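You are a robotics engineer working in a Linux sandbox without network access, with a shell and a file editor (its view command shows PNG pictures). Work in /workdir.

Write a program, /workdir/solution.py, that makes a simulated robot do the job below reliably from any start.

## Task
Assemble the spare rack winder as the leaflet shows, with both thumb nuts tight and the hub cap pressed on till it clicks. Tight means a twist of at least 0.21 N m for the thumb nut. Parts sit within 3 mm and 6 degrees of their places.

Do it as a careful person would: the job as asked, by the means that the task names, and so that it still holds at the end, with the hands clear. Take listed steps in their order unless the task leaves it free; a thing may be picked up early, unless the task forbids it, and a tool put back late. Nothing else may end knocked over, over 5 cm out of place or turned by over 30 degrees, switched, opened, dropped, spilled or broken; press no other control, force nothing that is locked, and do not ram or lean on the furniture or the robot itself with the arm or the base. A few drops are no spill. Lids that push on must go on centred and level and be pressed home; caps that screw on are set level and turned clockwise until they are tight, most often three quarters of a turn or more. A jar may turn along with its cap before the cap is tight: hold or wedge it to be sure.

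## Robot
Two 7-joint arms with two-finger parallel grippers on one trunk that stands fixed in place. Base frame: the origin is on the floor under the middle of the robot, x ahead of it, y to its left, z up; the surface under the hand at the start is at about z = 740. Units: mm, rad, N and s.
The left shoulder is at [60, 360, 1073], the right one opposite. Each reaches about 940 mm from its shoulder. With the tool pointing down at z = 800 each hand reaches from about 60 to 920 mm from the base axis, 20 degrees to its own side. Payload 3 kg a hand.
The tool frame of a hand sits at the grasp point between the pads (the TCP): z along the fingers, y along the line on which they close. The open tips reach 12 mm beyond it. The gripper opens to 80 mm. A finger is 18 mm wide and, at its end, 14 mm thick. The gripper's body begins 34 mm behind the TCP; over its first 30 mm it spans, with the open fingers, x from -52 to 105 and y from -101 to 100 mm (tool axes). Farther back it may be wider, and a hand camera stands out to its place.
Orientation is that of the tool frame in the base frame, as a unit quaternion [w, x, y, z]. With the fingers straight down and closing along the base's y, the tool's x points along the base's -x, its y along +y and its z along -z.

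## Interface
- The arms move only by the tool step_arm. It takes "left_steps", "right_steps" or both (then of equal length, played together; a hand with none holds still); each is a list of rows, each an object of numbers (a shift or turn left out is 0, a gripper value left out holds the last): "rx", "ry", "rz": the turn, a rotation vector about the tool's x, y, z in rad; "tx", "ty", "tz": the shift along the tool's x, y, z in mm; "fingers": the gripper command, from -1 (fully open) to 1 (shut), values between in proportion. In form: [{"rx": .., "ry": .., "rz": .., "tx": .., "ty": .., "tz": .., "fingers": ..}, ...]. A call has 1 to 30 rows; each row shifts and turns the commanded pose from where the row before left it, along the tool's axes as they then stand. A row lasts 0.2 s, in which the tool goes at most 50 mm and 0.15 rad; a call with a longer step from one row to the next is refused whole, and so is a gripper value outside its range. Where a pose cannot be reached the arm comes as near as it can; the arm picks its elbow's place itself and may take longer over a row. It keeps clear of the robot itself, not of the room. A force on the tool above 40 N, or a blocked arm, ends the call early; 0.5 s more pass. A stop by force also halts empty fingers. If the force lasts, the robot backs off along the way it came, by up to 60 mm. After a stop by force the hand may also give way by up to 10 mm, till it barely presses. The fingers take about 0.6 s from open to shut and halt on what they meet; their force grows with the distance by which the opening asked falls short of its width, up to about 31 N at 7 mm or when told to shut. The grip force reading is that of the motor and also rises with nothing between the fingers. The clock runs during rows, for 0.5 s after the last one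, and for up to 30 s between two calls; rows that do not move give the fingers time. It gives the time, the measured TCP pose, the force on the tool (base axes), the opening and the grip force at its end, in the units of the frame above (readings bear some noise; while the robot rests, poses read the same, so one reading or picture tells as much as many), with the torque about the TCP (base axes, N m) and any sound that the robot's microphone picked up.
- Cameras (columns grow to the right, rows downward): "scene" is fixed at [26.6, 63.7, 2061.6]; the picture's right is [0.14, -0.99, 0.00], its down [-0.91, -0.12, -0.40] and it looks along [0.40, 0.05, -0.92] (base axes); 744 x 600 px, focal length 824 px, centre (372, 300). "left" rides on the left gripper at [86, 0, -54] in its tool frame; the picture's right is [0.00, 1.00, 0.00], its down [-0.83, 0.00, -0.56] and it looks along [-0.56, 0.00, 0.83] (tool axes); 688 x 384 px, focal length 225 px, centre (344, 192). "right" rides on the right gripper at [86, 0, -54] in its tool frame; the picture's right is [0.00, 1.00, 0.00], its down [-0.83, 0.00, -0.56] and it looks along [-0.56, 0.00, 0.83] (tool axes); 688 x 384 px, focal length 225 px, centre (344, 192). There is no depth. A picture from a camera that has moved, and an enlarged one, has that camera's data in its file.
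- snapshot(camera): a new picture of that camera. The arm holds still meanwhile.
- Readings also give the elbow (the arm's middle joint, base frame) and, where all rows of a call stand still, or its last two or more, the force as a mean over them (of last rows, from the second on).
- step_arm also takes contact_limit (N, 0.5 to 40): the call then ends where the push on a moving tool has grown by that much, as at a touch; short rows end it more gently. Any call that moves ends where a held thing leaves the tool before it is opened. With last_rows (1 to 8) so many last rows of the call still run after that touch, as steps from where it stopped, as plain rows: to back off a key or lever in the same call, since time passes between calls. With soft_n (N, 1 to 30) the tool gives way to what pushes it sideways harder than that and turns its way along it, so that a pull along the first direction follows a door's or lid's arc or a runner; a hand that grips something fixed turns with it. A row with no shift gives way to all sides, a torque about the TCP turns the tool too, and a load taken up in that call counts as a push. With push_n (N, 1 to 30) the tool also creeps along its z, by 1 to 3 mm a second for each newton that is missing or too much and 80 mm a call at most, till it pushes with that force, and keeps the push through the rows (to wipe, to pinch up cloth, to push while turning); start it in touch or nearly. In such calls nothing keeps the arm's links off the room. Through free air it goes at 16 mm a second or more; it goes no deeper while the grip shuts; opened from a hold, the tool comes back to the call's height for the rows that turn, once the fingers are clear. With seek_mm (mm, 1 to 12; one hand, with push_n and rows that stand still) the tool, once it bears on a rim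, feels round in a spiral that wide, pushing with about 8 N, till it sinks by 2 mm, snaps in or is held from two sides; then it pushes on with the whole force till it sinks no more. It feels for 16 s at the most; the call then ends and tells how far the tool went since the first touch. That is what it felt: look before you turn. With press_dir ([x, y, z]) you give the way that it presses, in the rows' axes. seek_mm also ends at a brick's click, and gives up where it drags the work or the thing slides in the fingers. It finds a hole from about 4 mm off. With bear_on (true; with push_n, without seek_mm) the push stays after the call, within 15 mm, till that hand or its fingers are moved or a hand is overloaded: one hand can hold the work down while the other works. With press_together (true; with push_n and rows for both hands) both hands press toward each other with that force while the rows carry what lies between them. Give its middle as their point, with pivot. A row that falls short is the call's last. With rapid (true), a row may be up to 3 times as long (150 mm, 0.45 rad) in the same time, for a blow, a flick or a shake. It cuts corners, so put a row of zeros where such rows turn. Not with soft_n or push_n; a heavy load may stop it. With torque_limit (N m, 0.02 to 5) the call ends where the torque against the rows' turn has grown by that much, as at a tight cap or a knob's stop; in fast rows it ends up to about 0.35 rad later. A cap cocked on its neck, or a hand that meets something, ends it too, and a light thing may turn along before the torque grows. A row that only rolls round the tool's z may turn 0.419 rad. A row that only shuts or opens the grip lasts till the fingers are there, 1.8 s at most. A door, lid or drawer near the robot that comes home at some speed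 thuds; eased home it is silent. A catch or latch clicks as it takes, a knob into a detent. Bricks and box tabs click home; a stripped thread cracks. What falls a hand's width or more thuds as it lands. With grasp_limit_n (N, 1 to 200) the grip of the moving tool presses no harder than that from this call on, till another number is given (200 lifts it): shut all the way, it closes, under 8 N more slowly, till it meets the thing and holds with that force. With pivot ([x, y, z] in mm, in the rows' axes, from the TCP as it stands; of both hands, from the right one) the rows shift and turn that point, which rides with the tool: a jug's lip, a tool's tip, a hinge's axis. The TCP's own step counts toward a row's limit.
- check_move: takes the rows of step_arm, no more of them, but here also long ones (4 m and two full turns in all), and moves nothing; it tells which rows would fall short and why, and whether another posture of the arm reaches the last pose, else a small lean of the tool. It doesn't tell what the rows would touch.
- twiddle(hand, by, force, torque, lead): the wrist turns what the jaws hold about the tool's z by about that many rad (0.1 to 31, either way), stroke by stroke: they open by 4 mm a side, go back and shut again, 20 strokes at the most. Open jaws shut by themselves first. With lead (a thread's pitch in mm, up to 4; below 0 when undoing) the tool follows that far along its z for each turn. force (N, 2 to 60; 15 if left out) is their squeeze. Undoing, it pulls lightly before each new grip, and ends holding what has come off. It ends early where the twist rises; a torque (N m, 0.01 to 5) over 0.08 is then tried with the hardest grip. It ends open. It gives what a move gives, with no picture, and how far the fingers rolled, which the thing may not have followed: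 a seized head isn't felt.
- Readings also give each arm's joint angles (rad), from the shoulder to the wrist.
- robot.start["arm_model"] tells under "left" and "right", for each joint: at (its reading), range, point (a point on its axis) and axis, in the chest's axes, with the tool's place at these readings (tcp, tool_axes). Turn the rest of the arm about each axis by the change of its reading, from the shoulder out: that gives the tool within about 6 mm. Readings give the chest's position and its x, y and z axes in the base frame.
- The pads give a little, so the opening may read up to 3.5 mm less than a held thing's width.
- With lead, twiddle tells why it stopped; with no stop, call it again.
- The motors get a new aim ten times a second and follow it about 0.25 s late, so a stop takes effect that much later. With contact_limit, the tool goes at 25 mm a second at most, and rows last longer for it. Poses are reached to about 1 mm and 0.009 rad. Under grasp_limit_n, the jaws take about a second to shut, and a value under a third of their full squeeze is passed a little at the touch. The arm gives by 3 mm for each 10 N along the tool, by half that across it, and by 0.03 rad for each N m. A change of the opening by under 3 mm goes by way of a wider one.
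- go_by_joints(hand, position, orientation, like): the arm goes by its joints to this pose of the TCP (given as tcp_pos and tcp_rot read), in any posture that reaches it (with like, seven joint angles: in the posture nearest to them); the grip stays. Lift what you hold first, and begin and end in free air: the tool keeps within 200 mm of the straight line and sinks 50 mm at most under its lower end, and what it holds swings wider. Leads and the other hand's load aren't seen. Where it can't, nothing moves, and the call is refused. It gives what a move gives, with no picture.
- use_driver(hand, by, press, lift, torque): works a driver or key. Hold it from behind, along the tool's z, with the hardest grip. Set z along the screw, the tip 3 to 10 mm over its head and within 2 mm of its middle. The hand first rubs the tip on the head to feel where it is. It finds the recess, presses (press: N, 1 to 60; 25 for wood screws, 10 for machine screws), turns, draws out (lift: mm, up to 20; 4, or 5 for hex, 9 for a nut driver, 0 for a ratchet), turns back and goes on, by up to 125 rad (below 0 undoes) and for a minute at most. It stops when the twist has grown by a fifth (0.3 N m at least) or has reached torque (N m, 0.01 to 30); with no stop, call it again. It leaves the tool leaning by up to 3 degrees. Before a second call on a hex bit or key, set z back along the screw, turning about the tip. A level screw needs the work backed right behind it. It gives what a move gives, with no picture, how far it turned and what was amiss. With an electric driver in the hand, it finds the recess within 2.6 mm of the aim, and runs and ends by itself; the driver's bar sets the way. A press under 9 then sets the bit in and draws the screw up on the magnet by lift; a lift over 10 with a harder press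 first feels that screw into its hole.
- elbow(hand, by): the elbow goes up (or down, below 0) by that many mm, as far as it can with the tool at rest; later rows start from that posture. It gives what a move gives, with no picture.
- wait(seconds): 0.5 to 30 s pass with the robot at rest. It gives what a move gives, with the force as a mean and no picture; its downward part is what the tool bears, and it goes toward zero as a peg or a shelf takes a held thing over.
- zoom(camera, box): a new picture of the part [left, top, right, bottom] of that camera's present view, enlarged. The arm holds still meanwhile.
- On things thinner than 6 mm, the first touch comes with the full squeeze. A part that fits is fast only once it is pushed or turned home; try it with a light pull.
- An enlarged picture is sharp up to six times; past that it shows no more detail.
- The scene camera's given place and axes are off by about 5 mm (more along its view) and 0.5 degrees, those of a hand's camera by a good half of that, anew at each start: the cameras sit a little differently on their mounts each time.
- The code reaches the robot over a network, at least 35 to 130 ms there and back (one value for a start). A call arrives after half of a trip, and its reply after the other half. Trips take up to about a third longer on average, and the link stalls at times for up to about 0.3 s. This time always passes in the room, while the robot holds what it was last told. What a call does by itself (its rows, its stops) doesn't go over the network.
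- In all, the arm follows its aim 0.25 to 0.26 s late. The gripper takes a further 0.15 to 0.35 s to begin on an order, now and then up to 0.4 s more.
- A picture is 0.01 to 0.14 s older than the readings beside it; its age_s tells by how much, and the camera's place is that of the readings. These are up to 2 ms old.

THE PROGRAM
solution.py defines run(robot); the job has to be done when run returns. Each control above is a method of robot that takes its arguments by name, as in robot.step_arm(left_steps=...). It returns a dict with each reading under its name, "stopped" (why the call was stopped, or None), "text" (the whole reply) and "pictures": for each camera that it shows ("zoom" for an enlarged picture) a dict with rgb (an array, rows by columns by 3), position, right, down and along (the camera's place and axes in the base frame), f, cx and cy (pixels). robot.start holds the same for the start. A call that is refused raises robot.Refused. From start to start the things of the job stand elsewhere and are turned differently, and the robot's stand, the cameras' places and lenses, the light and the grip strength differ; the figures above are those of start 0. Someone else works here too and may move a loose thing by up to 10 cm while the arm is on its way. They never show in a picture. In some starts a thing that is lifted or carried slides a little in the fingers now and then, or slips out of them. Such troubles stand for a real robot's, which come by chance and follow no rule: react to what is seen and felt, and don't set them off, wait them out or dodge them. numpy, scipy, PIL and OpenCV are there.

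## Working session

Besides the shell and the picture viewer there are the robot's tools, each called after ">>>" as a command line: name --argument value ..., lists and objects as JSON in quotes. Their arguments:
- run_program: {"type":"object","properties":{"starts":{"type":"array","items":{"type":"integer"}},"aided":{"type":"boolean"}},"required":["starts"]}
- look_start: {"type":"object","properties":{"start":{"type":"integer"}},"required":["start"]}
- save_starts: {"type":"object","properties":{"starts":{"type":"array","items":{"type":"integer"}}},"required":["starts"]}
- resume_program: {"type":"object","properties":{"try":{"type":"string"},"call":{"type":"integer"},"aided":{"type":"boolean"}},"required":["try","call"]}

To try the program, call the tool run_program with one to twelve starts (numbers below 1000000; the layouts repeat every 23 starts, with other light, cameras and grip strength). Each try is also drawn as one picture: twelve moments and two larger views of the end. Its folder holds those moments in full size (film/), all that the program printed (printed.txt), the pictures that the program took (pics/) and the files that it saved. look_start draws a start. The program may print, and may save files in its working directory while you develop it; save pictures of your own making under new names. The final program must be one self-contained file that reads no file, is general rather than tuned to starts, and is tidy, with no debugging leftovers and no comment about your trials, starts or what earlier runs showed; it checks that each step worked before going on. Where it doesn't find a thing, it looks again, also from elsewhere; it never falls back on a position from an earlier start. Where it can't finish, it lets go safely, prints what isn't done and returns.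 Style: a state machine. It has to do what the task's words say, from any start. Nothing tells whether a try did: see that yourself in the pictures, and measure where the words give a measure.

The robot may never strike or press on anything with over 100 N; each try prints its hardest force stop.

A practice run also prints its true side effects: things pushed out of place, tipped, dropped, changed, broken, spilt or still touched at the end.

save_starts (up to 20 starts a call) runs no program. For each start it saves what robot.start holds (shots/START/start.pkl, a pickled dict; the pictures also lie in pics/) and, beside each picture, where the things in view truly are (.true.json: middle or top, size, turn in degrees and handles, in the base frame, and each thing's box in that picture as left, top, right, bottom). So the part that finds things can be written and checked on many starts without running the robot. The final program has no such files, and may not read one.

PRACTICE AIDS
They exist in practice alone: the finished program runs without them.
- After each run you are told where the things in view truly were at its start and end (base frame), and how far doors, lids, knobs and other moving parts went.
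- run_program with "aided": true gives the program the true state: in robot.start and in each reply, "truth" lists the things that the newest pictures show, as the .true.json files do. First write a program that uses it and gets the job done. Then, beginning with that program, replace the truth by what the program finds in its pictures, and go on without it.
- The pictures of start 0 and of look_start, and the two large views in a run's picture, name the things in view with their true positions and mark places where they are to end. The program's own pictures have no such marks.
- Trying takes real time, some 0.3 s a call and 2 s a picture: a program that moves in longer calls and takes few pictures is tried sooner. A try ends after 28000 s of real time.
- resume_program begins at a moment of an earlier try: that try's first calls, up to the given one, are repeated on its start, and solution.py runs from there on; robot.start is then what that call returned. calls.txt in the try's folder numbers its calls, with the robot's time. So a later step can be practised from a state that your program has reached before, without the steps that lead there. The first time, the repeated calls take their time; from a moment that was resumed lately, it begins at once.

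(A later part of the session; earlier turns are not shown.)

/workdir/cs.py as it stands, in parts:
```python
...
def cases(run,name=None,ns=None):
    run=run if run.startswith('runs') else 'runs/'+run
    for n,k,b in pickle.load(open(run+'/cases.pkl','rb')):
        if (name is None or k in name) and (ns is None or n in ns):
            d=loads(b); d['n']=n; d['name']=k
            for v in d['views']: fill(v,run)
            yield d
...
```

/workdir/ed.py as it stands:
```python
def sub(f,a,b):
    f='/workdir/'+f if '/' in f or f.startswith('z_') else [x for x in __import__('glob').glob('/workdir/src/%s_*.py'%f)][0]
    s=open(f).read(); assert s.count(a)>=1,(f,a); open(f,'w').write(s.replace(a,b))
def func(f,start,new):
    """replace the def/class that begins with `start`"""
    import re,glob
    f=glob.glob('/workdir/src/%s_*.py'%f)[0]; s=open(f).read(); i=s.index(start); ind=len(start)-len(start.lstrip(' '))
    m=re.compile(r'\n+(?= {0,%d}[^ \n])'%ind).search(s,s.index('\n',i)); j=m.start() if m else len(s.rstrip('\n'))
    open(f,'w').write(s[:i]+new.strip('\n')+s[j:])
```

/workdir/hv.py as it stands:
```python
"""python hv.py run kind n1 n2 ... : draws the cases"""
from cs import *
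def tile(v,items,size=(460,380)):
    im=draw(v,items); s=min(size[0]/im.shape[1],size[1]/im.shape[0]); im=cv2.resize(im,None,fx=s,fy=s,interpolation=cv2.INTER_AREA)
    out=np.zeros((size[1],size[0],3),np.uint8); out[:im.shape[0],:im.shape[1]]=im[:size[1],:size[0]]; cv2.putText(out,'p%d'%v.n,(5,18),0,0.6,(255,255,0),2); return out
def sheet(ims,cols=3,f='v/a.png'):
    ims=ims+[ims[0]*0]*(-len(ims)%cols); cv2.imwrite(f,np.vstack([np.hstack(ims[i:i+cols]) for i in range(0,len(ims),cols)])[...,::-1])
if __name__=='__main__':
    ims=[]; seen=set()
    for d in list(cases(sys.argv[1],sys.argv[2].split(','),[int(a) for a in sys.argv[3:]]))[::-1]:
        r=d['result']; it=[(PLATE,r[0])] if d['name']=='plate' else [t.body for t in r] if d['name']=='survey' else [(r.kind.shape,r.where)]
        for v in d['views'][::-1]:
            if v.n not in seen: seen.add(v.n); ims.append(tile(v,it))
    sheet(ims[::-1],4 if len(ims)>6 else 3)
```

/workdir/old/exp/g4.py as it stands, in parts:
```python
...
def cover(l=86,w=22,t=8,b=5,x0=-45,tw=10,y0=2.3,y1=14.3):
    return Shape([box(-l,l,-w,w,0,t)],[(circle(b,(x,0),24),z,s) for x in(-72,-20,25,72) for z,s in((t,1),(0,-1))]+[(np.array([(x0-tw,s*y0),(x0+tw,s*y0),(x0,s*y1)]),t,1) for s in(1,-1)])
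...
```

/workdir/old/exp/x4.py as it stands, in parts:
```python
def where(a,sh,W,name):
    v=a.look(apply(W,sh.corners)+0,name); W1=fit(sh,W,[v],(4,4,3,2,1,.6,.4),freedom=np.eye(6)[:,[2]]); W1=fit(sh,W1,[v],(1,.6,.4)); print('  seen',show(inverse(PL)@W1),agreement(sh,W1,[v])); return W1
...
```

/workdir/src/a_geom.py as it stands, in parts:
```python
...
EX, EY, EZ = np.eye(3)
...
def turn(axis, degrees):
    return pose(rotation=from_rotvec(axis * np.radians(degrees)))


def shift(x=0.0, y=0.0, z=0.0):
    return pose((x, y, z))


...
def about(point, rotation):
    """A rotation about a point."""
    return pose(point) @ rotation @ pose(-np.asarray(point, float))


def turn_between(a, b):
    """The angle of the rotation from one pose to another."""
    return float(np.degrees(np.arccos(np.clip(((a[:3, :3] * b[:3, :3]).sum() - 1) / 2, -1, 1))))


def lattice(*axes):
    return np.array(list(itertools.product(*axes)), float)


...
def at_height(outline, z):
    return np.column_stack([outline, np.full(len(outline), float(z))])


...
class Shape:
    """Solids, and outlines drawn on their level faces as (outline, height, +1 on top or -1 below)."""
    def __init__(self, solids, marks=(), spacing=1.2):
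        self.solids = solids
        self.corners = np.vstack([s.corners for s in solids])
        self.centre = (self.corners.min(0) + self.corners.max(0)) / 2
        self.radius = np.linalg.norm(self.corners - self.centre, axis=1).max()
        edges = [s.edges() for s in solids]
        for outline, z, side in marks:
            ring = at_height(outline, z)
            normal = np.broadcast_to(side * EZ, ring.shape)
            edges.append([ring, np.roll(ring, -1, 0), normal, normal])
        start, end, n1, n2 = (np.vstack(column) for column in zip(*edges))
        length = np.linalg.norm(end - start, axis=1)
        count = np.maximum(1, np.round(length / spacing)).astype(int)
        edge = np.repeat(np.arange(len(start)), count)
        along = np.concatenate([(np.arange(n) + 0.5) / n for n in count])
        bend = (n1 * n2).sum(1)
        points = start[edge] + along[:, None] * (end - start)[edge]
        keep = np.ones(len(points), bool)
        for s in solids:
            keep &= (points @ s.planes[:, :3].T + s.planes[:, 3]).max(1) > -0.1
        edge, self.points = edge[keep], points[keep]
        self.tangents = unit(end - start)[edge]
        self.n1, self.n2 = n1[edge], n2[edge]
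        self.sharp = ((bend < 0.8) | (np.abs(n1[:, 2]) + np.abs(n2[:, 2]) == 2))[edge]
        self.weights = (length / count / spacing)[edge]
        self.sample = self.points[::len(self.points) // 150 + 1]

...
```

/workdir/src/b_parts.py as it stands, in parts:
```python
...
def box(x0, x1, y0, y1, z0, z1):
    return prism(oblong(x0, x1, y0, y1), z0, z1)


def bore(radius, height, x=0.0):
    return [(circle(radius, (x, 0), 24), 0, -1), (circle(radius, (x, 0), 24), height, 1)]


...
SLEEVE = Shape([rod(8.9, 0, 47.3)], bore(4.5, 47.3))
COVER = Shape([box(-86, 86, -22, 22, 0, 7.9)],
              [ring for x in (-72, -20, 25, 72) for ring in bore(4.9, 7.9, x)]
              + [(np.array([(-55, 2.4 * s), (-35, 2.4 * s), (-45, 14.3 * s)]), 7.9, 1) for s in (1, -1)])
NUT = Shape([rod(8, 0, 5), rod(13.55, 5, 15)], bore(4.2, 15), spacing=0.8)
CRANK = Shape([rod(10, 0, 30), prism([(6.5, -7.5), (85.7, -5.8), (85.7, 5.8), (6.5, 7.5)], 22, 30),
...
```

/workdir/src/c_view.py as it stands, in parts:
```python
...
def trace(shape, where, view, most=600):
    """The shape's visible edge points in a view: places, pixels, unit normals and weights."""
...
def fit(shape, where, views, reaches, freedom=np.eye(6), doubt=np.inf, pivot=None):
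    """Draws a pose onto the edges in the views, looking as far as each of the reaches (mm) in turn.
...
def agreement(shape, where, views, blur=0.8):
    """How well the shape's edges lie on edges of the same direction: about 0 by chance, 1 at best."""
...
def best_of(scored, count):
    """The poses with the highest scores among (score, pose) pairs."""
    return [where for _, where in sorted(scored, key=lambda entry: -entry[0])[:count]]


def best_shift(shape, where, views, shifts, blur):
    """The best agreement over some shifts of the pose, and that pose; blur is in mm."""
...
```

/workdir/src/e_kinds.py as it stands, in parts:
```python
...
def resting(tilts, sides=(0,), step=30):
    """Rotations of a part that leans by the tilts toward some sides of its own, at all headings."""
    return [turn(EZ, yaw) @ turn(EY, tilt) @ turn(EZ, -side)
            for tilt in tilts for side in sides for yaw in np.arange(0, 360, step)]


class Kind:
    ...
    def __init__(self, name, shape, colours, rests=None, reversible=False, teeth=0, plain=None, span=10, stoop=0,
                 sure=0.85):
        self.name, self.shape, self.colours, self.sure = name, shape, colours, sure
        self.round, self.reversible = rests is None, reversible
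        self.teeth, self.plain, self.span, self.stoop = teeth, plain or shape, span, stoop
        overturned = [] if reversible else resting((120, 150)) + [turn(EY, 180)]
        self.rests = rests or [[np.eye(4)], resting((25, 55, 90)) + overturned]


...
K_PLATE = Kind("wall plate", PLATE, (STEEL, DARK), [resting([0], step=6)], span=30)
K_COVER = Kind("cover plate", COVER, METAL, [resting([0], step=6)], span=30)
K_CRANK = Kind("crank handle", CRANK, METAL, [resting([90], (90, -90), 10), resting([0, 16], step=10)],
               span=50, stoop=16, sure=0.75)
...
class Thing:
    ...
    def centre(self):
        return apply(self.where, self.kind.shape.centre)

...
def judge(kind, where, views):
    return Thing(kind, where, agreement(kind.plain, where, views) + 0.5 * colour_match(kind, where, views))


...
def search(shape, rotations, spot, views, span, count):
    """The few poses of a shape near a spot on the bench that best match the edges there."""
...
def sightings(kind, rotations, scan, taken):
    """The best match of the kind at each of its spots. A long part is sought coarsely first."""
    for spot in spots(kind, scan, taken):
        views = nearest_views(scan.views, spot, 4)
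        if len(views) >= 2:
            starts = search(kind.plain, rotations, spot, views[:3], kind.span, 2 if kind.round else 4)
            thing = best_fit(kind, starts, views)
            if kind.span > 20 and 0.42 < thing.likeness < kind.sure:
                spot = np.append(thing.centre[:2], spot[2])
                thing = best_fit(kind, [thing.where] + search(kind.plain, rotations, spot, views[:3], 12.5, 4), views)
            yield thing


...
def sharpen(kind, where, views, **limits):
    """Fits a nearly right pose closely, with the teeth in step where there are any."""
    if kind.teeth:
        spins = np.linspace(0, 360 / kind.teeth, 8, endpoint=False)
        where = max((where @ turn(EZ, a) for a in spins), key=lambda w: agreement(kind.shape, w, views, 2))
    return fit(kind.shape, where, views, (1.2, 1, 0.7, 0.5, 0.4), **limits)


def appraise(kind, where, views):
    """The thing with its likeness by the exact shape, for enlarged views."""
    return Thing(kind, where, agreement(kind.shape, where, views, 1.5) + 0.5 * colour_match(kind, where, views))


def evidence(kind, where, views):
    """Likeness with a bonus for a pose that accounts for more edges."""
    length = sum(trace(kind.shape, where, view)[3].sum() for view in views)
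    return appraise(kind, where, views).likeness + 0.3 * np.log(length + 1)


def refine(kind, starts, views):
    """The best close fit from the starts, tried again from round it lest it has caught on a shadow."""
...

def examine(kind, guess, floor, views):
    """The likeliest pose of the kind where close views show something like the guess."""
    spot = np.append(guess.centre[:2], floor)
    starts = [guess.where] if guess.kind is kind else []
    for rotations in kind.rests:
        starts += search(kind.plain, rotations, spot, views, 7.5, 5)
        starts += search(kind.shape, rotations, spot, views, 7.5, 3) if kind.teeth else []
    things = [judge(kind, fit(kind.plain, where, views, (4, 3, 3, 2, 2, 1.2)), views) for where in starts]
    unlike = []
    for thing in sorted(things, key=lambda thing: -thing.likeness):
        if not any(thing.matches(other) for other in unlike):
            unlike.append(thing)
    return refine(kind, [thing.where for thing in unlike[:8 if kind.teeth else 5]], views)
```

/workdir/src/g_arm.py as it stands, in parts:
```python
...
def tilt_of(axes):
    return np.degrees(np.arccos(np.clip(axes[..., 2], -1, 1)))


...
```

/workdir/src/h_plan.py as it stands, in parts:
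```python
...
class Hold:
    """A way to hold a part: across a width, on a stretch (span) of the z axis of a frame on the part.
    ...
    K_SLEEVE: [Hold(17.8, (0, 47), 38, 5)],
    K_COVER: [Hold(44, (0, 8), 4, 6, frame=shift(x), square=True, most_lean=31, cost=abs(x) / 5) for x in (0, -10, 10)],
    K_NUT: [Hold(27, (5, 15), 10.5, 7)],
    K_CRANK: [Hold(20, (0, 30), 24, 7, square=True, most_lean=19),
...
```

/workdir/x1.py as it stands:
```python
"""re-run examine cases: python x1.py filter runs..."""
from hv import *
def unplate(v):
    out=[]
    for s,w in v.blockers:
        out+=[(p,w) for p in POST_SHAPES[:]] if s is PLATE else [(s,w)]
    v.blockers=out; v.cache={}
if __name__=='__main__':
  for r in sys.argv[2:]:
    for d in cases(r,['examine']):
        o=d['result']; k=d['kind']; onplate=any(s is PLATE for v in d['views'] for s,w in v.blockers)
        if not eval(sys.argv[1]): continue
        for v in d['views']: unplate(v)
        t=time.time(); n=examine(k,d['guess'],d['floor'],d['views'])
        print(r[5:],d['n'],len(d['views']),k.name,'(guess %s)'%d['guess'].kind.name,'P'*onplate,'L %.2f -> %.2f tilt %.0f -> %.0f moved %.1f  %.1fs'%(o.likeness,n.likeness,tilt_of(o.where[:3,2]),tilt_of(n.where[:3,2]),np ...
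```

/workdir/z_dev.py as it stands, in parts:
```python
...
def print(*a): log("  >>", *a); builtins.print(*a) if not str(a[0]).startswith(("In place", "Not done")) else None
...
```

View /workdir/v/a.png

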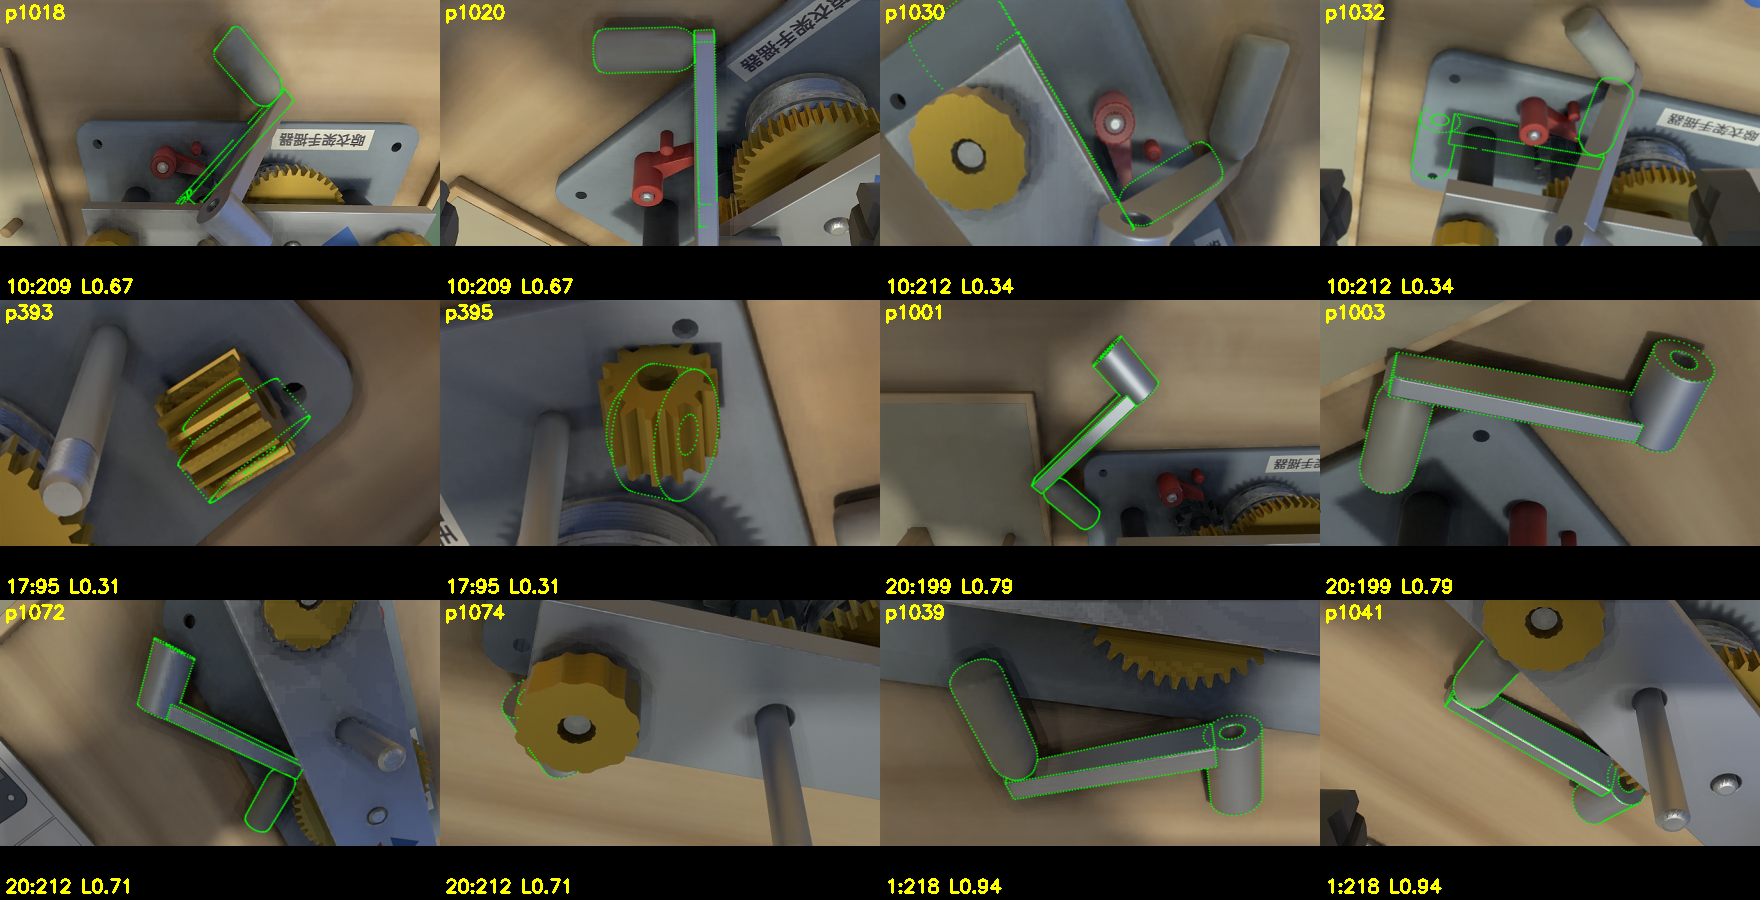

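```bash
cd /workdir && export OMP_NUM_THREADS=1 && cat > e.py <<'EOF'
from ed import *
sub('e','''def examine(''','''def swung(kind, where, views):
    """The best poses of a long part with one end left in place: the other may rest on something higher."""
    points, scored = kind.plain.sample, []
    for end in (points[points[:, 0] < points[:, 0].min() + 20], points[points[:, 0] > points[:, 0].max() - 20]):
        for axis, angle in itertools.product((EY, EZ), range(-60, 61, 5)):
            start = where @ about(end.mean(0), turn(axis, angle))
            scored.append(best_shift(kind.plain, start, views, lattice(*[(-2.5, 0, 2.5)] * 3), 1.5))
    return [fit(kind.plain, start, views, (4, 3, 3, 2, 2, 1.2)) for start in best_of(scored, 4)]


def examine(''')
sub('e','''    return refine(kind, [thing.where for thing in unlike[:8 if kind.teeth else 5]], views)
''','''    starts = [thing.where for thing in unlike[:8 if kind.teeth else 5]]
    if kind.span > 20 and unlike[0].likeness < 0.9:
        starts += swung(kind, starts[0], views)
    return refine(kind, starts, views)
''')
EOF
python e.py; cat > t.py <<'EOF'
from x1 import *
d=list(cases('023_start3',['examine'],[122]))[0]; views=d['views']; kind=d['kind']; guess=d['guess']
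for v in views: unplate(v)
print(guess.centre,tilt_of(guess.where[:3,2]),d['result'].centre)
spot = np.append(guess.centre[:2], d['floor'])
starts=[guess.where]
for rotations in kind.rests:
    starts += search(kind.plain, rotations, spot, views, 7.5, 5)
    starts += search(kind.shape, rotations, spot, views, 7.5, 3)
for w in starts+[d['result'].where]:
    t=judge(kind, fit(kind.plain, w, views, (4, 3, 3, 2, 2, 1.2)), views); s=sharpen(kind,t.where,views)
    print('%.0f'%tilt_of(w[:3,2]),t.centre,'%.0f'%tilt_of(t.where[:3,2]),'%.2f %.2f %.2f'%(t.likeness,appraise(kind,s,views).likeness,evidence(kind,s,views)))
sheet([tile(v,[(kind.shape,d['result'].where)]) for v in views])
EOF
python t.py & python x1.py "k.span>20 and o.likeness<0.8" runs/023_start{10,1,16,11,20} | cut -c1-130; wait
```

```text
[667.54 176.75 750.82] 179.99946176969001 [672.04 178.3  750.4 ]
180 [671.13 178.21 749.75] 177 0.50 0.58 2.56
0 [672.99 178.47 751.9 ] 7 0.43 0.39 2.38
0 [670.78 180.92 762.53] 0 0.45 0.56 2.56
150 [671.92 179.65 753.61] 156 0.36 0.32 2.31
180 [667.54 176.74 755.84] 179 0.37 0.43 2.40
150 [673.48 177.08 753.73] 159 0.46 0.48 2.43
150 [672.65 178.3  755.04] 157 0.47 0.42 2.37
150 [671.7  178.61 758.19] 155 0.44 0.35 2.32
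25 [663.42 179.31 761.95] 25 0.22 0.26 2.28
180 [665.52 179.39 752.35] 173 0.33 0.39 2.33
25 [663.54 176.66 762.37] 24 0.15 0.16 2.17
179 [671.88 178.66 750.5 ] 177 0.46 0.90 2.88
023_start10 209 2 crank handle (guess crank handle) P L 0.67 -> 0.59 tilt 91 -> 89 moved 10.0  10.2s
023_start10 212 2 crank handle (guess crank handle) P L 0.34 -> 0.17 tilt 98 -> 98 moved 1.7  10.2s
023_start1 115 2 cover plate (guess cover plate) P L 0.75 -> 0.80 tilt 6 -> 6 moved 0.0  5.6s
023_start1 127 2 cover plate (guess cover plate) P L 0.66 -> 0.73 tilt 7 -> 7 moved 0.0  8.0s
023_start1 130 2 cover plate (guess cover plate) P L 0.03 -> 0.01 tilt 9 -> 9 moved 0.5  7.5s
023_start1 136 2 cover plate (guess cover plate) P L 0.54 -> 0.57 tilt 1 -> 4 moved 1.5  7.5s
023_start1 136 3 cover plate (guess cover plate) P L 0.63 -> 0.56 tilt 4 -> 4 moved 8.9  11.5s
023_start16 134 2 cover plate (guess cover plate) P L 0.66 -> 0.51 tilt 12 -> 12 moved 0.5  7.9s
023_start16 140 2 cover plate (guess cover plate)  L 0.66 -> 0.66 tilt 9 -> 9 moved 0.0  5.7s
023_start16 143 2 cover plate (guess cover plate)  L 0.11 -> 0.15 tilt 9 -> 32 moved 42.8  4.4s
023_start11 188 2 crank handle (guess crank handle) P L 0.30 -> 0.40 tilt 21 -> 102 moved 18.3  8.9s
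023_start11 193 2 crank handle (guess crank handle) P L 0.53 -> 0.52 tilt 20 -> 21 moved 4.7  10.8s
023_start11 193 3 crank handle (guess crank handle) P L 0.53 -> 0.52 tilt 20 -> 21 moved 4.7  16.4s
023_start11 198 2 crank handle (guess crank handle) P L 0.36 -> 0.47 tilt 7 -> 16 moved 29.9  13.3s
023_start11 198 3 crank handle (guess crank handle) P L 0.28 -> 0.47 tilt 94 -> 16 moved 18.7  20.2s
023_start20 199 2 crank handle (guess crank handle) P L 0.79 -> 0.78 tilt 88 -> 88 moved 0.0  9.1s
023_start20 212 2 crank handle (guess crank handle) P L 0.71 -> 0.71 tilt 90 -> 90 moved 0.0  8.1s
023_start20 215 2 crank handle (guess crank handle)  L 0.28 -> 0.30 tilt 92 -> 93 moved 23.8  6.3s
```

```bash
cd /workdir && export OMP_NUM_THREADS=1 && cat > e.py <<'EOF'
from ed import *
func('e','def sharpen(','''
def sharpen(kind, where, views, **limits):
    """Fits a nearly right pose closely, with the teeth in step where there are any."""
    if kind.teeth:
        spun = [where @ turn(EZ, a) for a in np.linspace(0, 360 / kind.teeth, 8, endpoint=False)]
        if not limits:
            shifts = lattice(np.linspace(-1.5, 1.5, 5), np.linspace(-1.5, 1.5, 5), (-1.5, 0, 1.5))
            spun += best_of([best_shift(kind.shape, start, views, shifts, 0.5) for start in spun], 3)
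        where = max(spun, key=lambda start: agreement(kind.shape, start, views, 2))
    return fit(kind.shape, where, views, (1.2, 1, 0.7, 0.5, 0.4), **limits)
''')
EOF
python e.py; cat > t2.py <<'EOF'
from x1 import *
ims=[]
for r,n in [('10',209),('1',130),('16',143),('16',134),('1',136),('20',215)]:
    d=list(cases('023_start'+r,['examine'],[n]))[0]; views=d['views']
    for v in views: unplate(v)
    x=examine(d['kind'],d['guess'],d['floor'],views); print(r,n,x.likeness,x.where[:3,0],x.centre)
    ims+=[tile(v,[(x.kind.shape,x.where)],(440,300)) for v in views[:2]]
sheet(ims,4)
EOF
python t2.py & python x1.py "k is K_LARGE and 100<d['n']<126" runs/023_start3 | cut -c1-130; wait
```

```text
10 209 0.5908344989792799 [-0.66  0.62 -0.43] [678.5    4.12 765.58]
1 130 0.0059898545877236295 [-0.4  -0.91 -0.06] [646.91 -65.52 752.4 ]
16 143 0.1489132375587619 [ 0.06 -0.86 -0.51] [738.74 -33.85 727.7 ]
16 134 0.5115196806215166 [ 0.05  1.   -0.02] [680.76  18.41 749.92]
1 136 0.5745928441130391 [-0.11 -0.99  0.06] [ 664.55 -108.85  748.96]
20 215 0.3015547427183222 [-0.88  0.31 -0.35] [ 684.44 -125.68  730.37]
023_start3 101 2 large gear (guess large gear)  L 0.93 -> 0.93 tilt 179 -> 179 moved 0.1  6.2s
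023_start3 104 2 large gear (guess large gear) P L 0.90 -> 0.93 tilt 180 -> 179 moved 0.3  13.3s
023_start3 107 2 large gear (guess large gear)  L 0.94 -> 0.96 tilt 179 -> 180 moved 0.2  6.3s
023_start3 110 2 large gear (guess large gear) P L 0.93 -> 0.94 tilt 179 -> 179 moved 0.1  11.4s
023_start3 113 2 large gear (guess large gear) P L 0.93 -> 0.94 tilt 179 -> 179 moved 0.2  10.5s
023_start3 116 2 large gear (guess large gear) P L 0.83 -> 0.89 tilt 179 -> 180 moved 0.1  10.4s
023_start3 119 2 large gear (guess large gear)  L 0.95 -> 0.95 tilt 180 -> 180 moved 0.1  6.3s
023_start3 122 2 large gear (guess large gear) P L 0.85 -> 0.92 tilt 179 -> 180 moved 0.7  12.1s
023_start3 125 2 large gear (guess large gear) P L 0.92 -> 0.95 tilt 179 -> 180 moved 0.3  12.7s
```

View /workdir/v/a.png

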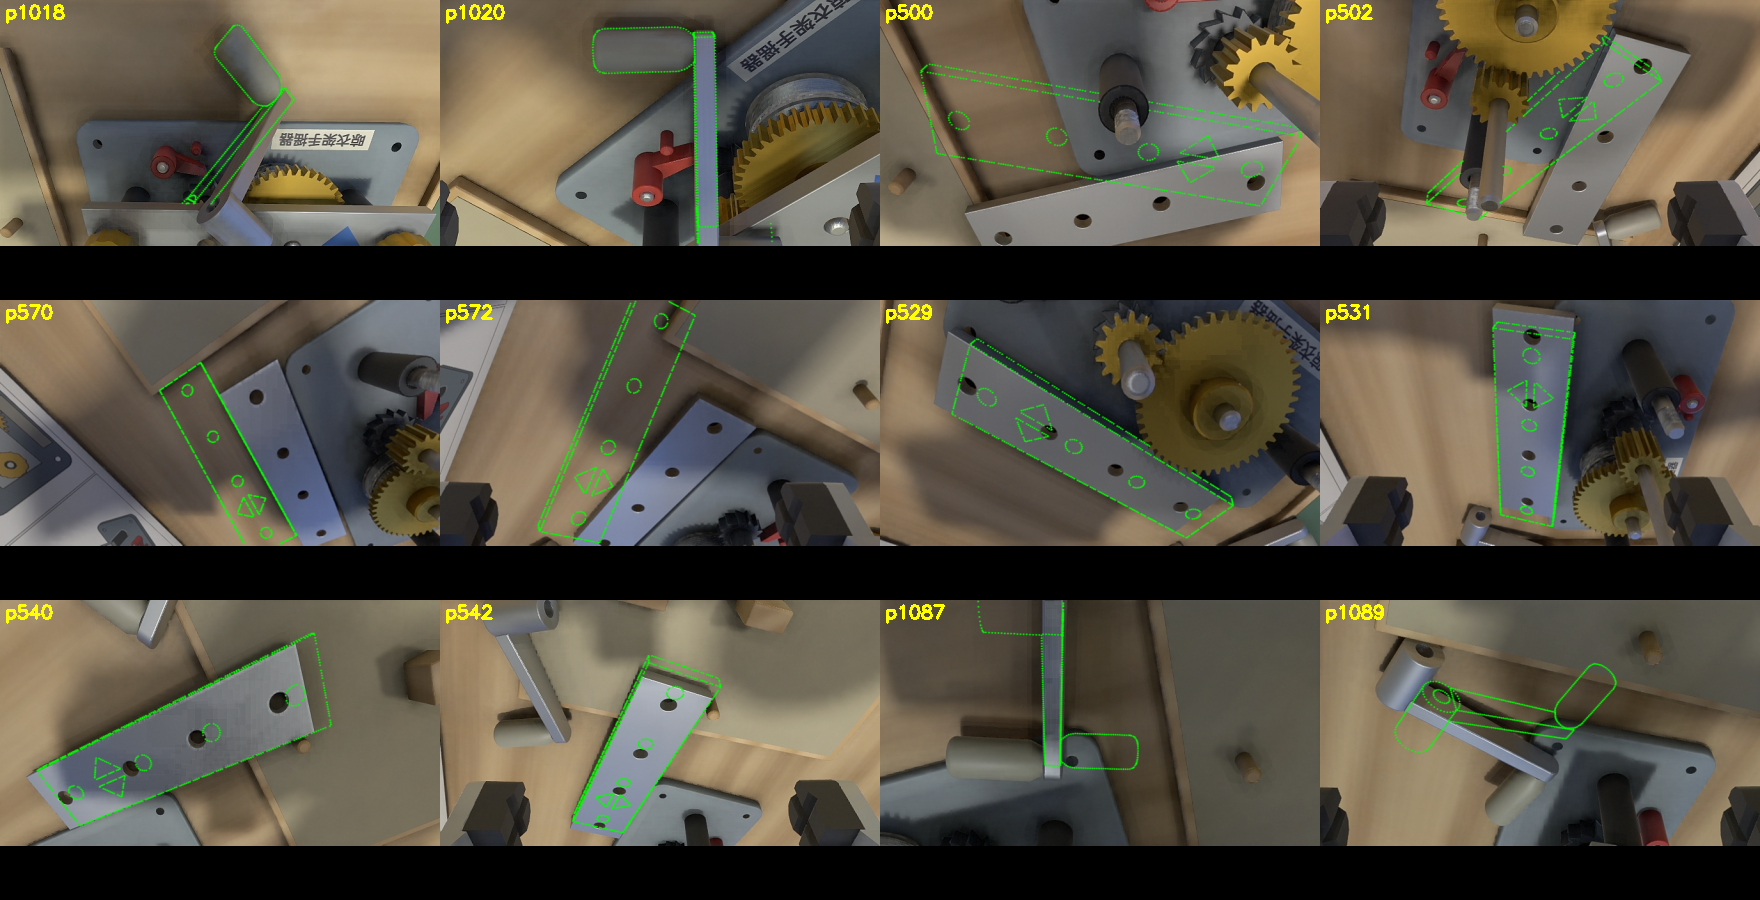

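```bash
cd /workdir && ls runs/023_start1 | grep -v "^ck" ; cat runs/023_start1/printed.txt | tail -8; echo; grep -h "slipped out" runs/01[789]_*/log.txt runs/02[012]_*/log.txt | sort | uniq -c; grep -H "cover plate has slipped" runs/0*/log.txt; grep -H "TESTDROP cover" runs/023*/log.txt; ls runs | grep -c "^01[789]_\|^02[012]_"
```

```text
calls.txt
cases.pkl
film
film.png
log.txt
pics
printed.txt
solution.py
The cover plate is pushed to where it can be gripped.
The cover plate is pushed to where it can be gripped.
The cover plate is not where it seemed to be.
The cover plate is pushed to where it can be gripped.
The cover plate does not show under the hand.
The crank handle on the shaft does not show.
The crank handle on the shaft does not show.
end: left 0 states 299 calls 1392 real 5744 cpu 790

      1   >> The cover plate has slipped out of the fingers.
      5   >> The crank handle has slipped out of the fingers.
      1   >> The hub cap has slipped out of the fingers.
      1   >> The large gear has slipped out of the fingers.
      3   >> The pawl has slipped out of the fingers.
      3   >> The ratchet wheel has slipped out of the fingers.
      3   >> The small gear has slipped out of the fingers.
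      1   >> The spacer sleeve has slipped out of the fingers.
      5   >> The thumb nut has slipped out of the fingers.
      5   >> The wire drum has slipped out of the fingers.
runs/022_start118/log.txt:  >> The cover plate has slipped out of the fingers.
runs/023_start1/log.txt:  >> The cover plate has slipped out of the fingers.
runs/023_start10/log.txt:  >> The cover plate has slipped out of the fingers.
runs/023_start14/log.txt:  >> The cover plate has slipped out of the fingers.
runs/023_start16/log.txt:  >> The cover plate has slipped out of the fingers.
runs/023_start1/log.txt:    TESTDROP cover plate row 11 at [ 31.9  12.1 123.1]
runs/023_start10/log.txt:    TESTDROP cover plate row 7 at [160.9  57.3 123.4]
runs/023_start16/log.txt:    TESTDROP cover plate row 12 at [ -1.9  -0.4 124.4]
47
```

```bash
cd /workdir && export OMP_NUM_THREADS=1 && cat > t.py <<'EOF'
from x1 import *
marks=[(np.array([(-55, 2.4 * s), (-35, 2.4 * s), (-45, 14.3 * s)]), 7.9, 1) for s in (1, -1)]
M=Shape(COVER.solids,marks)
keep=(np.abs(M.points[:,0])<80)&(np.abs(M.points[:,1])<20)
for k in ('points','tangents','n1','n2','sharp','weights'): setattr(M,k,getattr(M,k)[keep])
for r in sorted(glob.glob('runs/02[123]_*')):
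    out=[]
    for d in cases(r,['examine']):
        if d['kind'] is K_COVER and d['result'].likeness>0.5:
            w=d['result'].where
            out.append('%d(L%.2f): '%(d['n'],d['result'].likeness)+' '.join('%.2f'%agreement(M,w,[v],1.5) for v in d['views'])+' /%.2f'%max(agreement(M,w@turn(EZ,180),[v],1.5) for v in d['views']))
    print(r[5:],' | '.join(out[:9]),flush=True)
EOF
python t.py
```

```text
021_start10 93(L1.22): 0.76 0.65 /0.01 | 107(L1.24): 0.77 0.67 /0.00
021_start12 110(L1.12): 0.73 0.73 /-0.00
021_start13 
021_start14 93(L1.12): 0.70 0.66 /0.00
021_start15 88(L1.17): 0.76 0.65 /0.02
021_start2 91(L1.20): 0.77 0.74 /0.01
021_start22 93(L1.15): 0.70 0.73 /0.02
021_start4 88(L1.18): 0.64 0.73 /0.01
021_start6 88(L1.12): 0.68 0.74 /0.02
021_start7 107(L1.17): 0.72 0.74 /-0.00
021_start8 88(L1.19): 0.72 0.72 /0.02
021_start9 94(L1.18): 0.63 0.73 /0.01
022_start115 99(L1.19): 0.72 0.74 /0.02
022_start116 137(L1.14): 0.72 0.75 /0.00
022_start118 101(L1.23): 0.63 0.73 /0.01 | 109(L1.22): 0.67 0.73 /0.01
022_start120 94(L1.12): 0.64 0.73 /0.02
022_start128 161(L1.03): 0.69 0.65 /-0.00
022_start130 108(L1.18): 0.73 0.75 /0.00
022_start131 88(L1.19): 0.64 0.73 /0.01
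022_start132 88(L1.19): 0.75 0.75 /0.00
022_start133 96(L1.11): 0.68 0.66 /0.01
022_start134 100(L1.11): 0.77 0.36 /0.03 | 105(L1.08): 0.75 0.73 /0.01
022_start135 88(L1.13): 0.71 0.73 /0.01
022_start136 97(L1.03): 0.67 0.65 /0.00
023_start0 118(L1.12): 0.71 0.74 /0.02
023_start1 104(L1.12): 0.71 0.73 /0.01 | 112(L1.06): 0.01 -0.00 /0.00 | 115(L0.75): -0.00 0.00 /-0.00 | 118(L0.90): 0.01 0.01 /0.00 | 121(L1.04): 0.00 -0.00 /0.00 | 124(L0.85): 0.01 0.00 /0.00 | 127(L0.66): -0.01 0.00 /0.00 | 133(L0.89): -0.00 0.00 /0.00 | 136(L0.54): 0.02 -0.00 /-0.01
023_start10 148(L1.21): 0.77 0.64 /0.00 | 156(L1.06): 0.67 0.72 /0.03
023_start11 100(L1.14): 0.64 0.73 /0.01
023_start14 143(L1.09): 0.69 0.64 /0.00 | 150(L1.13): 0.73 0.73 /0.00
023_start16 122(L1.10): 0.61 0.73 /0.02 | 131(L1.08): -0.00 0.00 /0.00 | 134(L0.66): -0.01 -0.03 /0.00 | 137(L0.97): -0.01 0.00 /-0.00 | 140(L0.66): -0.03 0.00 /0.06 | 146(L1.14): 0.00 0.00 /0.01 | 149(L0.87): 0.00 0.00 /0.05 | 154(L1.06): -0.00 -0.00 /0.00 | 159(L1.06): 0.00 -0.02 /0.01
023_start17 
023_start20 121(L1.13): 0.75 0.66 /-0.00
023_start3 
023_start5 
023_start8 117(L1.14): 0.76 0.73 /-0.01
023_start9 160(L1.18): 0.64 0.75 /0.01
```

```bash
cd /workdir && export OMP_NUM_THREADS=1 && cat > e.py <<'EOF'
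from ed import *
sub('e','''METAL, [resting([0], step=6)], span=30)
K_CRANK''','''METAL, [resting([0], step=6), resting([180], step=6)], span=30)
K_CRANK''')
sub('e','''        self.round, self.reversible = rests is None, reversible
''','''        self.round, self.long, self.reversible = rests is None, span > 20, reversible
''')
sub('e','if kind.span > 20 and 0.42','if kind.long and 0.42')
sub('e','if kind.span > 20 and unlike','if kind.long and unlike')
sub('e','''        starts += search(kind.shape, rotations, spot, views, 7.5, 3) if kind.teeth else []
''','''        if kind.teeth or kind.long:
            starts += search(kind.shape, rotations, spot, views, 25 if kind.long else 7.5, 3)
''')
sub('e','unlike[:8 if kind.teeth else 5]','unlike[:8 if kind.teeth or kind.long else 5]')
sub('h','''cost=abs(x) / 5) for x in (0, -10, 10)],''','''cost=abs(x) / 5) for x in (0, -10, 10)]
             + [Hold(44, (0, 8), 4, 6, frame=shift(x), square=True, firm=False, cost=30) for x in (-72, -35, 35, 72)],''')
EOF
python e.py; (python x1.py "k is K_COVER" runs/023_start{1,10,14} runs/022_start{118,134,128} > /tmp/o1.txt &  python x1.py "k is K_COVER and d['n']<165 or k is K_CRANK and o.likeness<0.9" runs/023_start{16,20,10} runs/022_start{136,115} > /tmp/o2.txt; wait); cat /tmp/o1.txt /tmp/o2.txt | cut -c1-130
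```

```text
023_start1 104 2 cover plate (guess cover plate)  L 1.12 -> 1.13 tilt 0 -> 180 moved 0.1  6.2s
023_start1 112 2 cover plate (guess cover plate) P L 1.06 -> 1.07 tilt 10 -> 170 moved 0.0  10.8s
023_start1 115 2 cover plate (guess cover plate) P L 0.75 -> 0.89 tilt 6 -> 174 moved 0.0  10.7s
023_start1 118 2 cover plate (guess cover plate) P L 0.90 -> 0.94 tilt 1 -> 179 moved 0.0  11.6s
023_start1 121 2 cover plate (guess cover plate) P L 1.04 -> 1.08 tilt 7 -> 173 moved 0.0  9.5s
023_start1 124 2 cover plate (guess cover plate) P L 0.85 -> 0.81 tilt 6 -> 6 moved 0.0  13.3s
023_start1 127 2 cover plate (guess cover plate) P L 0.66 -> 0.81 tilt 7 -> 173 moved 0.0  13.3s
023_start1 130 2 cover plate (guess cover plate) P L 0.03 -> 0.07 tilt 9 -> 176 moved 9.1  15.9s
023_start1 133 2 cover plate (guess cover plate) P L 0.89 -> 1.17 tilt 2 -> 177 moved 5.2  8.8s
023_start1 136 2 cover plate (guess cover plate) P L 0.54 -> 0.90 tilt 1 -> 176 moved 10.2  15.4s
023_start1 136 3 cover plate (guess cover plate) P L 0.63 -> 0.89 tilt 4 -> 176 moved 9.6  19.4s
023_start1 139 2 cover plate (guess cover plate) P L 1.01 -> 1.07 tilt 4 -> 176 moved 0.0  11.3s
023_start10 148 2 cover plate (guess cover plate)  L 1.21 -> 1.22 tilt 0 -> 180 moved 0.2  6.2s
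023_start10 156 2 cover plate (guess cover plate)  L 1.06 -> 1.06 tilt 9 -> 171 moved 0.1  10.6s
023_start14 143 2 cover plate (guess cover plate)  L 1.09 -> 1.09 tilt 1 -> 1 moved 0.0  6.9s
023_start14 150 2 cover plate (guess cover plate)  L 1.13 -> 1.13 tilt 0 -> 0 moved 0.0  5.8s
022_start118 101 2 cover plate (guess cover plate)  L 1.23 -> 1.23 tilt 0 -> 0 moved 0.0  6.4s
022_start118 109 2 cover plate (guess cover plate)  L 1.22 -> 1.23 tilt 5 -> 174 moved 0.1  7.7s
022_start134 100 2 cover plate (guess cover plate)  L 1.11 -> 1.11 tilt 0 -> 180 moved 0.1  9.6s
022_start134 105 2 cover plate (guess cover plate)  L 1.08 -> 1.08 tilt 1 -> 1 moved 0.0  6.3s
022_start128 161 2 cover plate (guess cover plate)  L 1.03 -> 1.04 tilt 1 -> 178 moved 0.1  6.5s
023_start16 122 2 cover plate (guess cover plate)  L 1.10 -> 1.10 tilt 0 -> 0 moved 0.0  5.9s
023_start16 131 2 cover plate (guess cover plate) P L 1.08 -> 1.04 tilt 11 -> 169 moved 0.1  14.1s
023_start16 134 2 cover plate (guess cover plate) P L 0.66 -> 0.85 tilt 12 -> 168 moved 10.8  12.0s
023_start16 137 2 cover plate (guess cover plate) P L 0.97 -> 0.96 tilt 16 -> 164 moved 0.0  11.9s
023_start16 140 2 cover plate (guess cover plate)  L 0.66 -> 1.06 tilt 9 -> 169 moved 20.5  9.8s
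023_start16 143 2 cover plate (guess cover plate)  L 0.11 -> 0.32 tilt 9 -> 171 moved 32.5  7.2s
023_start16 146 2 cover plate (guess cover plate) P L 1.14 -> 1.15 tilt 1 -> 179 moved 0.0  8.1s
023_start16 149 2 cover plate (guess cover plate)  L 0.87 -> 0.98 tilt 0 -> 180 moved 0.1  7.4s
023_start16 154 2 cover plate (guess cover plate) P L 1.06 -> 1.14 tilt 0 -> 180 moved 0.0  9.9s
023_start16 159 2 cover plate (guess cover plate) P L 1.06 -> 1.15 tilt 0 -> 180 moved 0.0  9.4s
023_start16 164 2 cover plate (guess cover plate) P L 1.04 -> 1.13 tilt 0 -> 180 moved 0.0  9.1s
023_start20 121 2 cover plate (guess cover plate)  L 1.13 -> 1.13 tilt 1 -> 1 moved 0.0  6.0s
023_start20 191 2 crank handle (guess crank handle)  L 0.87 -> 0.87 tilt 90 -> 90 moved 0.0  7.8s
023_start20 199 2 crank handle (guess crank handle) P L 0.79 -> 0.78 tilt 88 -> 88 moved 0.0  13.6s
023_start20 212 2 crank handle (guess crank handle) P L 0.71 -> 0.71 tilt 90 -> 90 moved 0.0  12.2s
023_start20 215 2 crank handle (guess crank handle)  L 0.28 -> 0.45 tilt 92 -> 92 moved 20.4  10.2s
023_start20 218 2 crank handle (guess crank handle)  L 0.84 -> 0.84 tilt 90 -> 90 moved 0.0  7.5s
023_start10 148 2 cover plate (guess cover plate)  L 1.21 -> 1.22 tilt 0 -> 180 moved 0.2  5.9s
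023_start10 156 2 cover plate (guess cover plate)  L 1.06 -> 1.06 tilt 9 -> 171 moved 0.1  8.5s
023_start10 209 2 crank handle (guess crank handle) P L 0.67 -> 0.59 tilt 91 -> 89 moved 10.0  15.3s
023_start10 212 2 crank handle (guess crank handle) P L 0.34 -> 0.75 tilt 98 -> 88 moved 47.0  13.6s
022_start136 97 2 cover plate (guess cover plate)  L 1.03 -> 1.04 tilt 0 -> 180 moved 0.0  6.8s
022_start115 99 2 cover plate (guess cover plate)  L 1.19 -> 1.19 tilt 0 -> 180 moved 0.0  5.8s
```

```bash
cd /workdir && export OMP_NUM_THREADS=1 && cat > e.py <<'EOF'
from ed import *
sub('e','''METAL, [resting([0], step=6), resting([180], step=6)], span=30)
K_CRANK''','''METAL, [resting([0], step=6)], span=30)
K_CRANK''')
sub('a','''        self.corners = np.vstack([s.corners for s in solids])
''','''        self.corners = np.vstack([s.corners for s in solids] or [at_height(outline, z) for outline, z, _ in marks])
''')
sub('b','''COVER = Shape([box(-86, 86, -22, 22, 0, 7.9)],
              [ring for x in (-72, -20, 25, 72) for ring in bore(4.9, 7.9, x)]
              + [(np.array([(-55, 2.4 * s), (-35, 2.4 * s), (-45, 14.3 * s)]), 7.9, 1) for s in (1, -1)])
''','''ARROWS = [(np.array([(-55, 2.4 * s), (-35, 2.4 * s), (-45, 14.3 * s)]), 7.9, 1) for s in (1, -1)]
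COVER_MARKS = Shape([], ARROWS)
COVER = Shape([box(-86, 86, -22, 22, 0, 7.9)], [ring for x in (-72, -20, 25, 72) for ring in bore(4.9, 7.9, x)] + ARROWS)
''')
sub('e','''def examine(''','''def by_its_marks(cover, views):
    """The cover with its arrows on the face where they show, or else on the face that is out of sight."""
    def shown(where):
        seeing = [view for view in views if len(trace(COVER_MARKS, where, view)[0]) > 30]
        return max((agreement(COVER_MARKS, where, [view], 1.5) for view in seeing), default=0.2)

    poses = [cover.where @ about(COVER.centre, turn(axis, angle)) for axis, angle in ((EX, 0), (EX, 180), (EZ, 180))]
    return appraise(K_COVER, max(poses, key=shown), views)


def examine(''')
sub('e','''    return refine(kind, starts, views)
''','''    thing = refine(kind, starts, views)
    return by_its_marks(thing, views) if kind is K_COVER else thing
''')
EOF
python e.py; cat > t.py <<'EOF'
from x1 import *
for r in sorted(glob.glob('runs/02[123]_*')):
    out=[]
    for d in cases(r,['examine']):
        if d['kind'] is K_COVER and d['result'].likeness>0.5:
            n=by_its_marks(d['result'],d['views']); out.append('%d:%.0f/%.0f'%(d['n'],tilt_of(n.where[:3,2]),turn_between(n.where,d['result'].where)))
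    print(r[5:],' '.join(out),flush=True)
EOF
python t.py | tr '\n' '|'; cat p3.py n1.py
```

```text
021_start10 93:0/0 107:0/0|021_start12 110:0/0|021_start13 |021_start14 93:0/0|021_start15 88:0/0|021_start2 91:0/0|021_start22 93:0/0|021_start4 88:0/0|021_start6 88:0/0|021_start7 107:0/0|021_start8 88:0/0|021_start9 94:0/0|022_start115 99:0/0|022_start116 137:0/0|022_start118 101:0/0 109:5/0|022_start120 94:0/0|022_start128 161:1/0|022_start130 108:0/0|022_start131 88:0/0|022_start132 88:1/0|022_start133 96:0/0|022_start134 100:0/0 105:1/0|022_start135 88:0/0|022_start136 97:0/0|023_start0 118:0/0|023_start1 104:0/0 112:170/180 115:174/180 118:179/180 121:173/180 124:174/180 127:173/180 133:178/180 136:179/180 136:176/180 139:176/180|023_start10 148:0/0 156:9/0|023_start11 100:0/0|023_start14 143:1/0 150:0/0|023_start16 122:0/0 131:169/180 134:168/180 137:164/180 140:171/180 146:179/180 149:180/180 154:180/180 159:180/180 164:180/180 169:179/180 174:180/180 179:180/180 184:180/180 189:180/180 194:180/180 199:180/180 204:180/180 209:180/180|023_start17 |023_start20 121:1/0|023_start3 |023_start5 |023_start8 117:1/0|023_start9 160:0/0|from s5 import *
for r in ['021_start22','020_start1','020_start21','021_start14']:
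    n=[int(l.split()[0]) for l in open('runs/'+r+'/log.txt') if 'PLAN [crank handle on' in l][0]
    job,_=ck(r,n); b=job.bench; ch=b.chart()
    print(r,job.thing.centre,show(job.thing.where)); os.system('grep -A1 "PLAN .crank handle on" runs/%s/log.txt | grep grasp'%r)
    opt=grasps(job.arms,job.thing,ch,b.chart([job.thing])); D_=distinct(opt,120); sp=b.free_spots(job.arms); print(len(D_),sp)
    for h in range(4):
        for i,g in [(i,g) for i,g in enumerate(D_) if g.hold is HOLDS[K_CRANK][h]][:3]:
            P=sorted(set_downs(g,K_CRANK,sp[:1],ch),key=by_cost)[:1]
            print('  ',i,'h%d'%h,g.arm.name,'c%.0f lean %d'%(g.cost,g.lean),'purch',purchase(g.hold,inverse(job.thing.where@g.hold.frame)[None]@g.tool),[('%.0f'%p.cost,(p.tool@g.held)[2,:3]) for p in P])
from cs import *
def stuck():
    for r,n in [('020_start6',28),('020_start7',22),('020_start12',51),('020_start14',163)]:
        job,_=ck(r,n); yield r,job
if __name__=='__main__':
  for r,job in stuck():
    t=time.time(); N=nudges(job.arms,job.thing,job.bench,[]); print(r,job.thing.centre,'%.1fs'%(time.time()-t))
    for n in N[:6]:
        there=Thing(job.thing.kind,pose(n.way-4*unit(n.way))@job.thing.where)
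        print('   c%.0f'%n.cost,n.arm.name,n.tool[:3,3].round(),'tilt %.0f'%tilt_of(-n.tool[:3,2]),'roll %.2f'%n.tool[2,1],n.way.round(),hardship(job.arms,there,job.bench,[job.thing]))
    for nb in job.bench.neighbours(job.thing.centre,170)[1:]: print('   without',nb.kind.name,hardship(job.arms,job.thing,job.bench,[job.thing,nb]))
```

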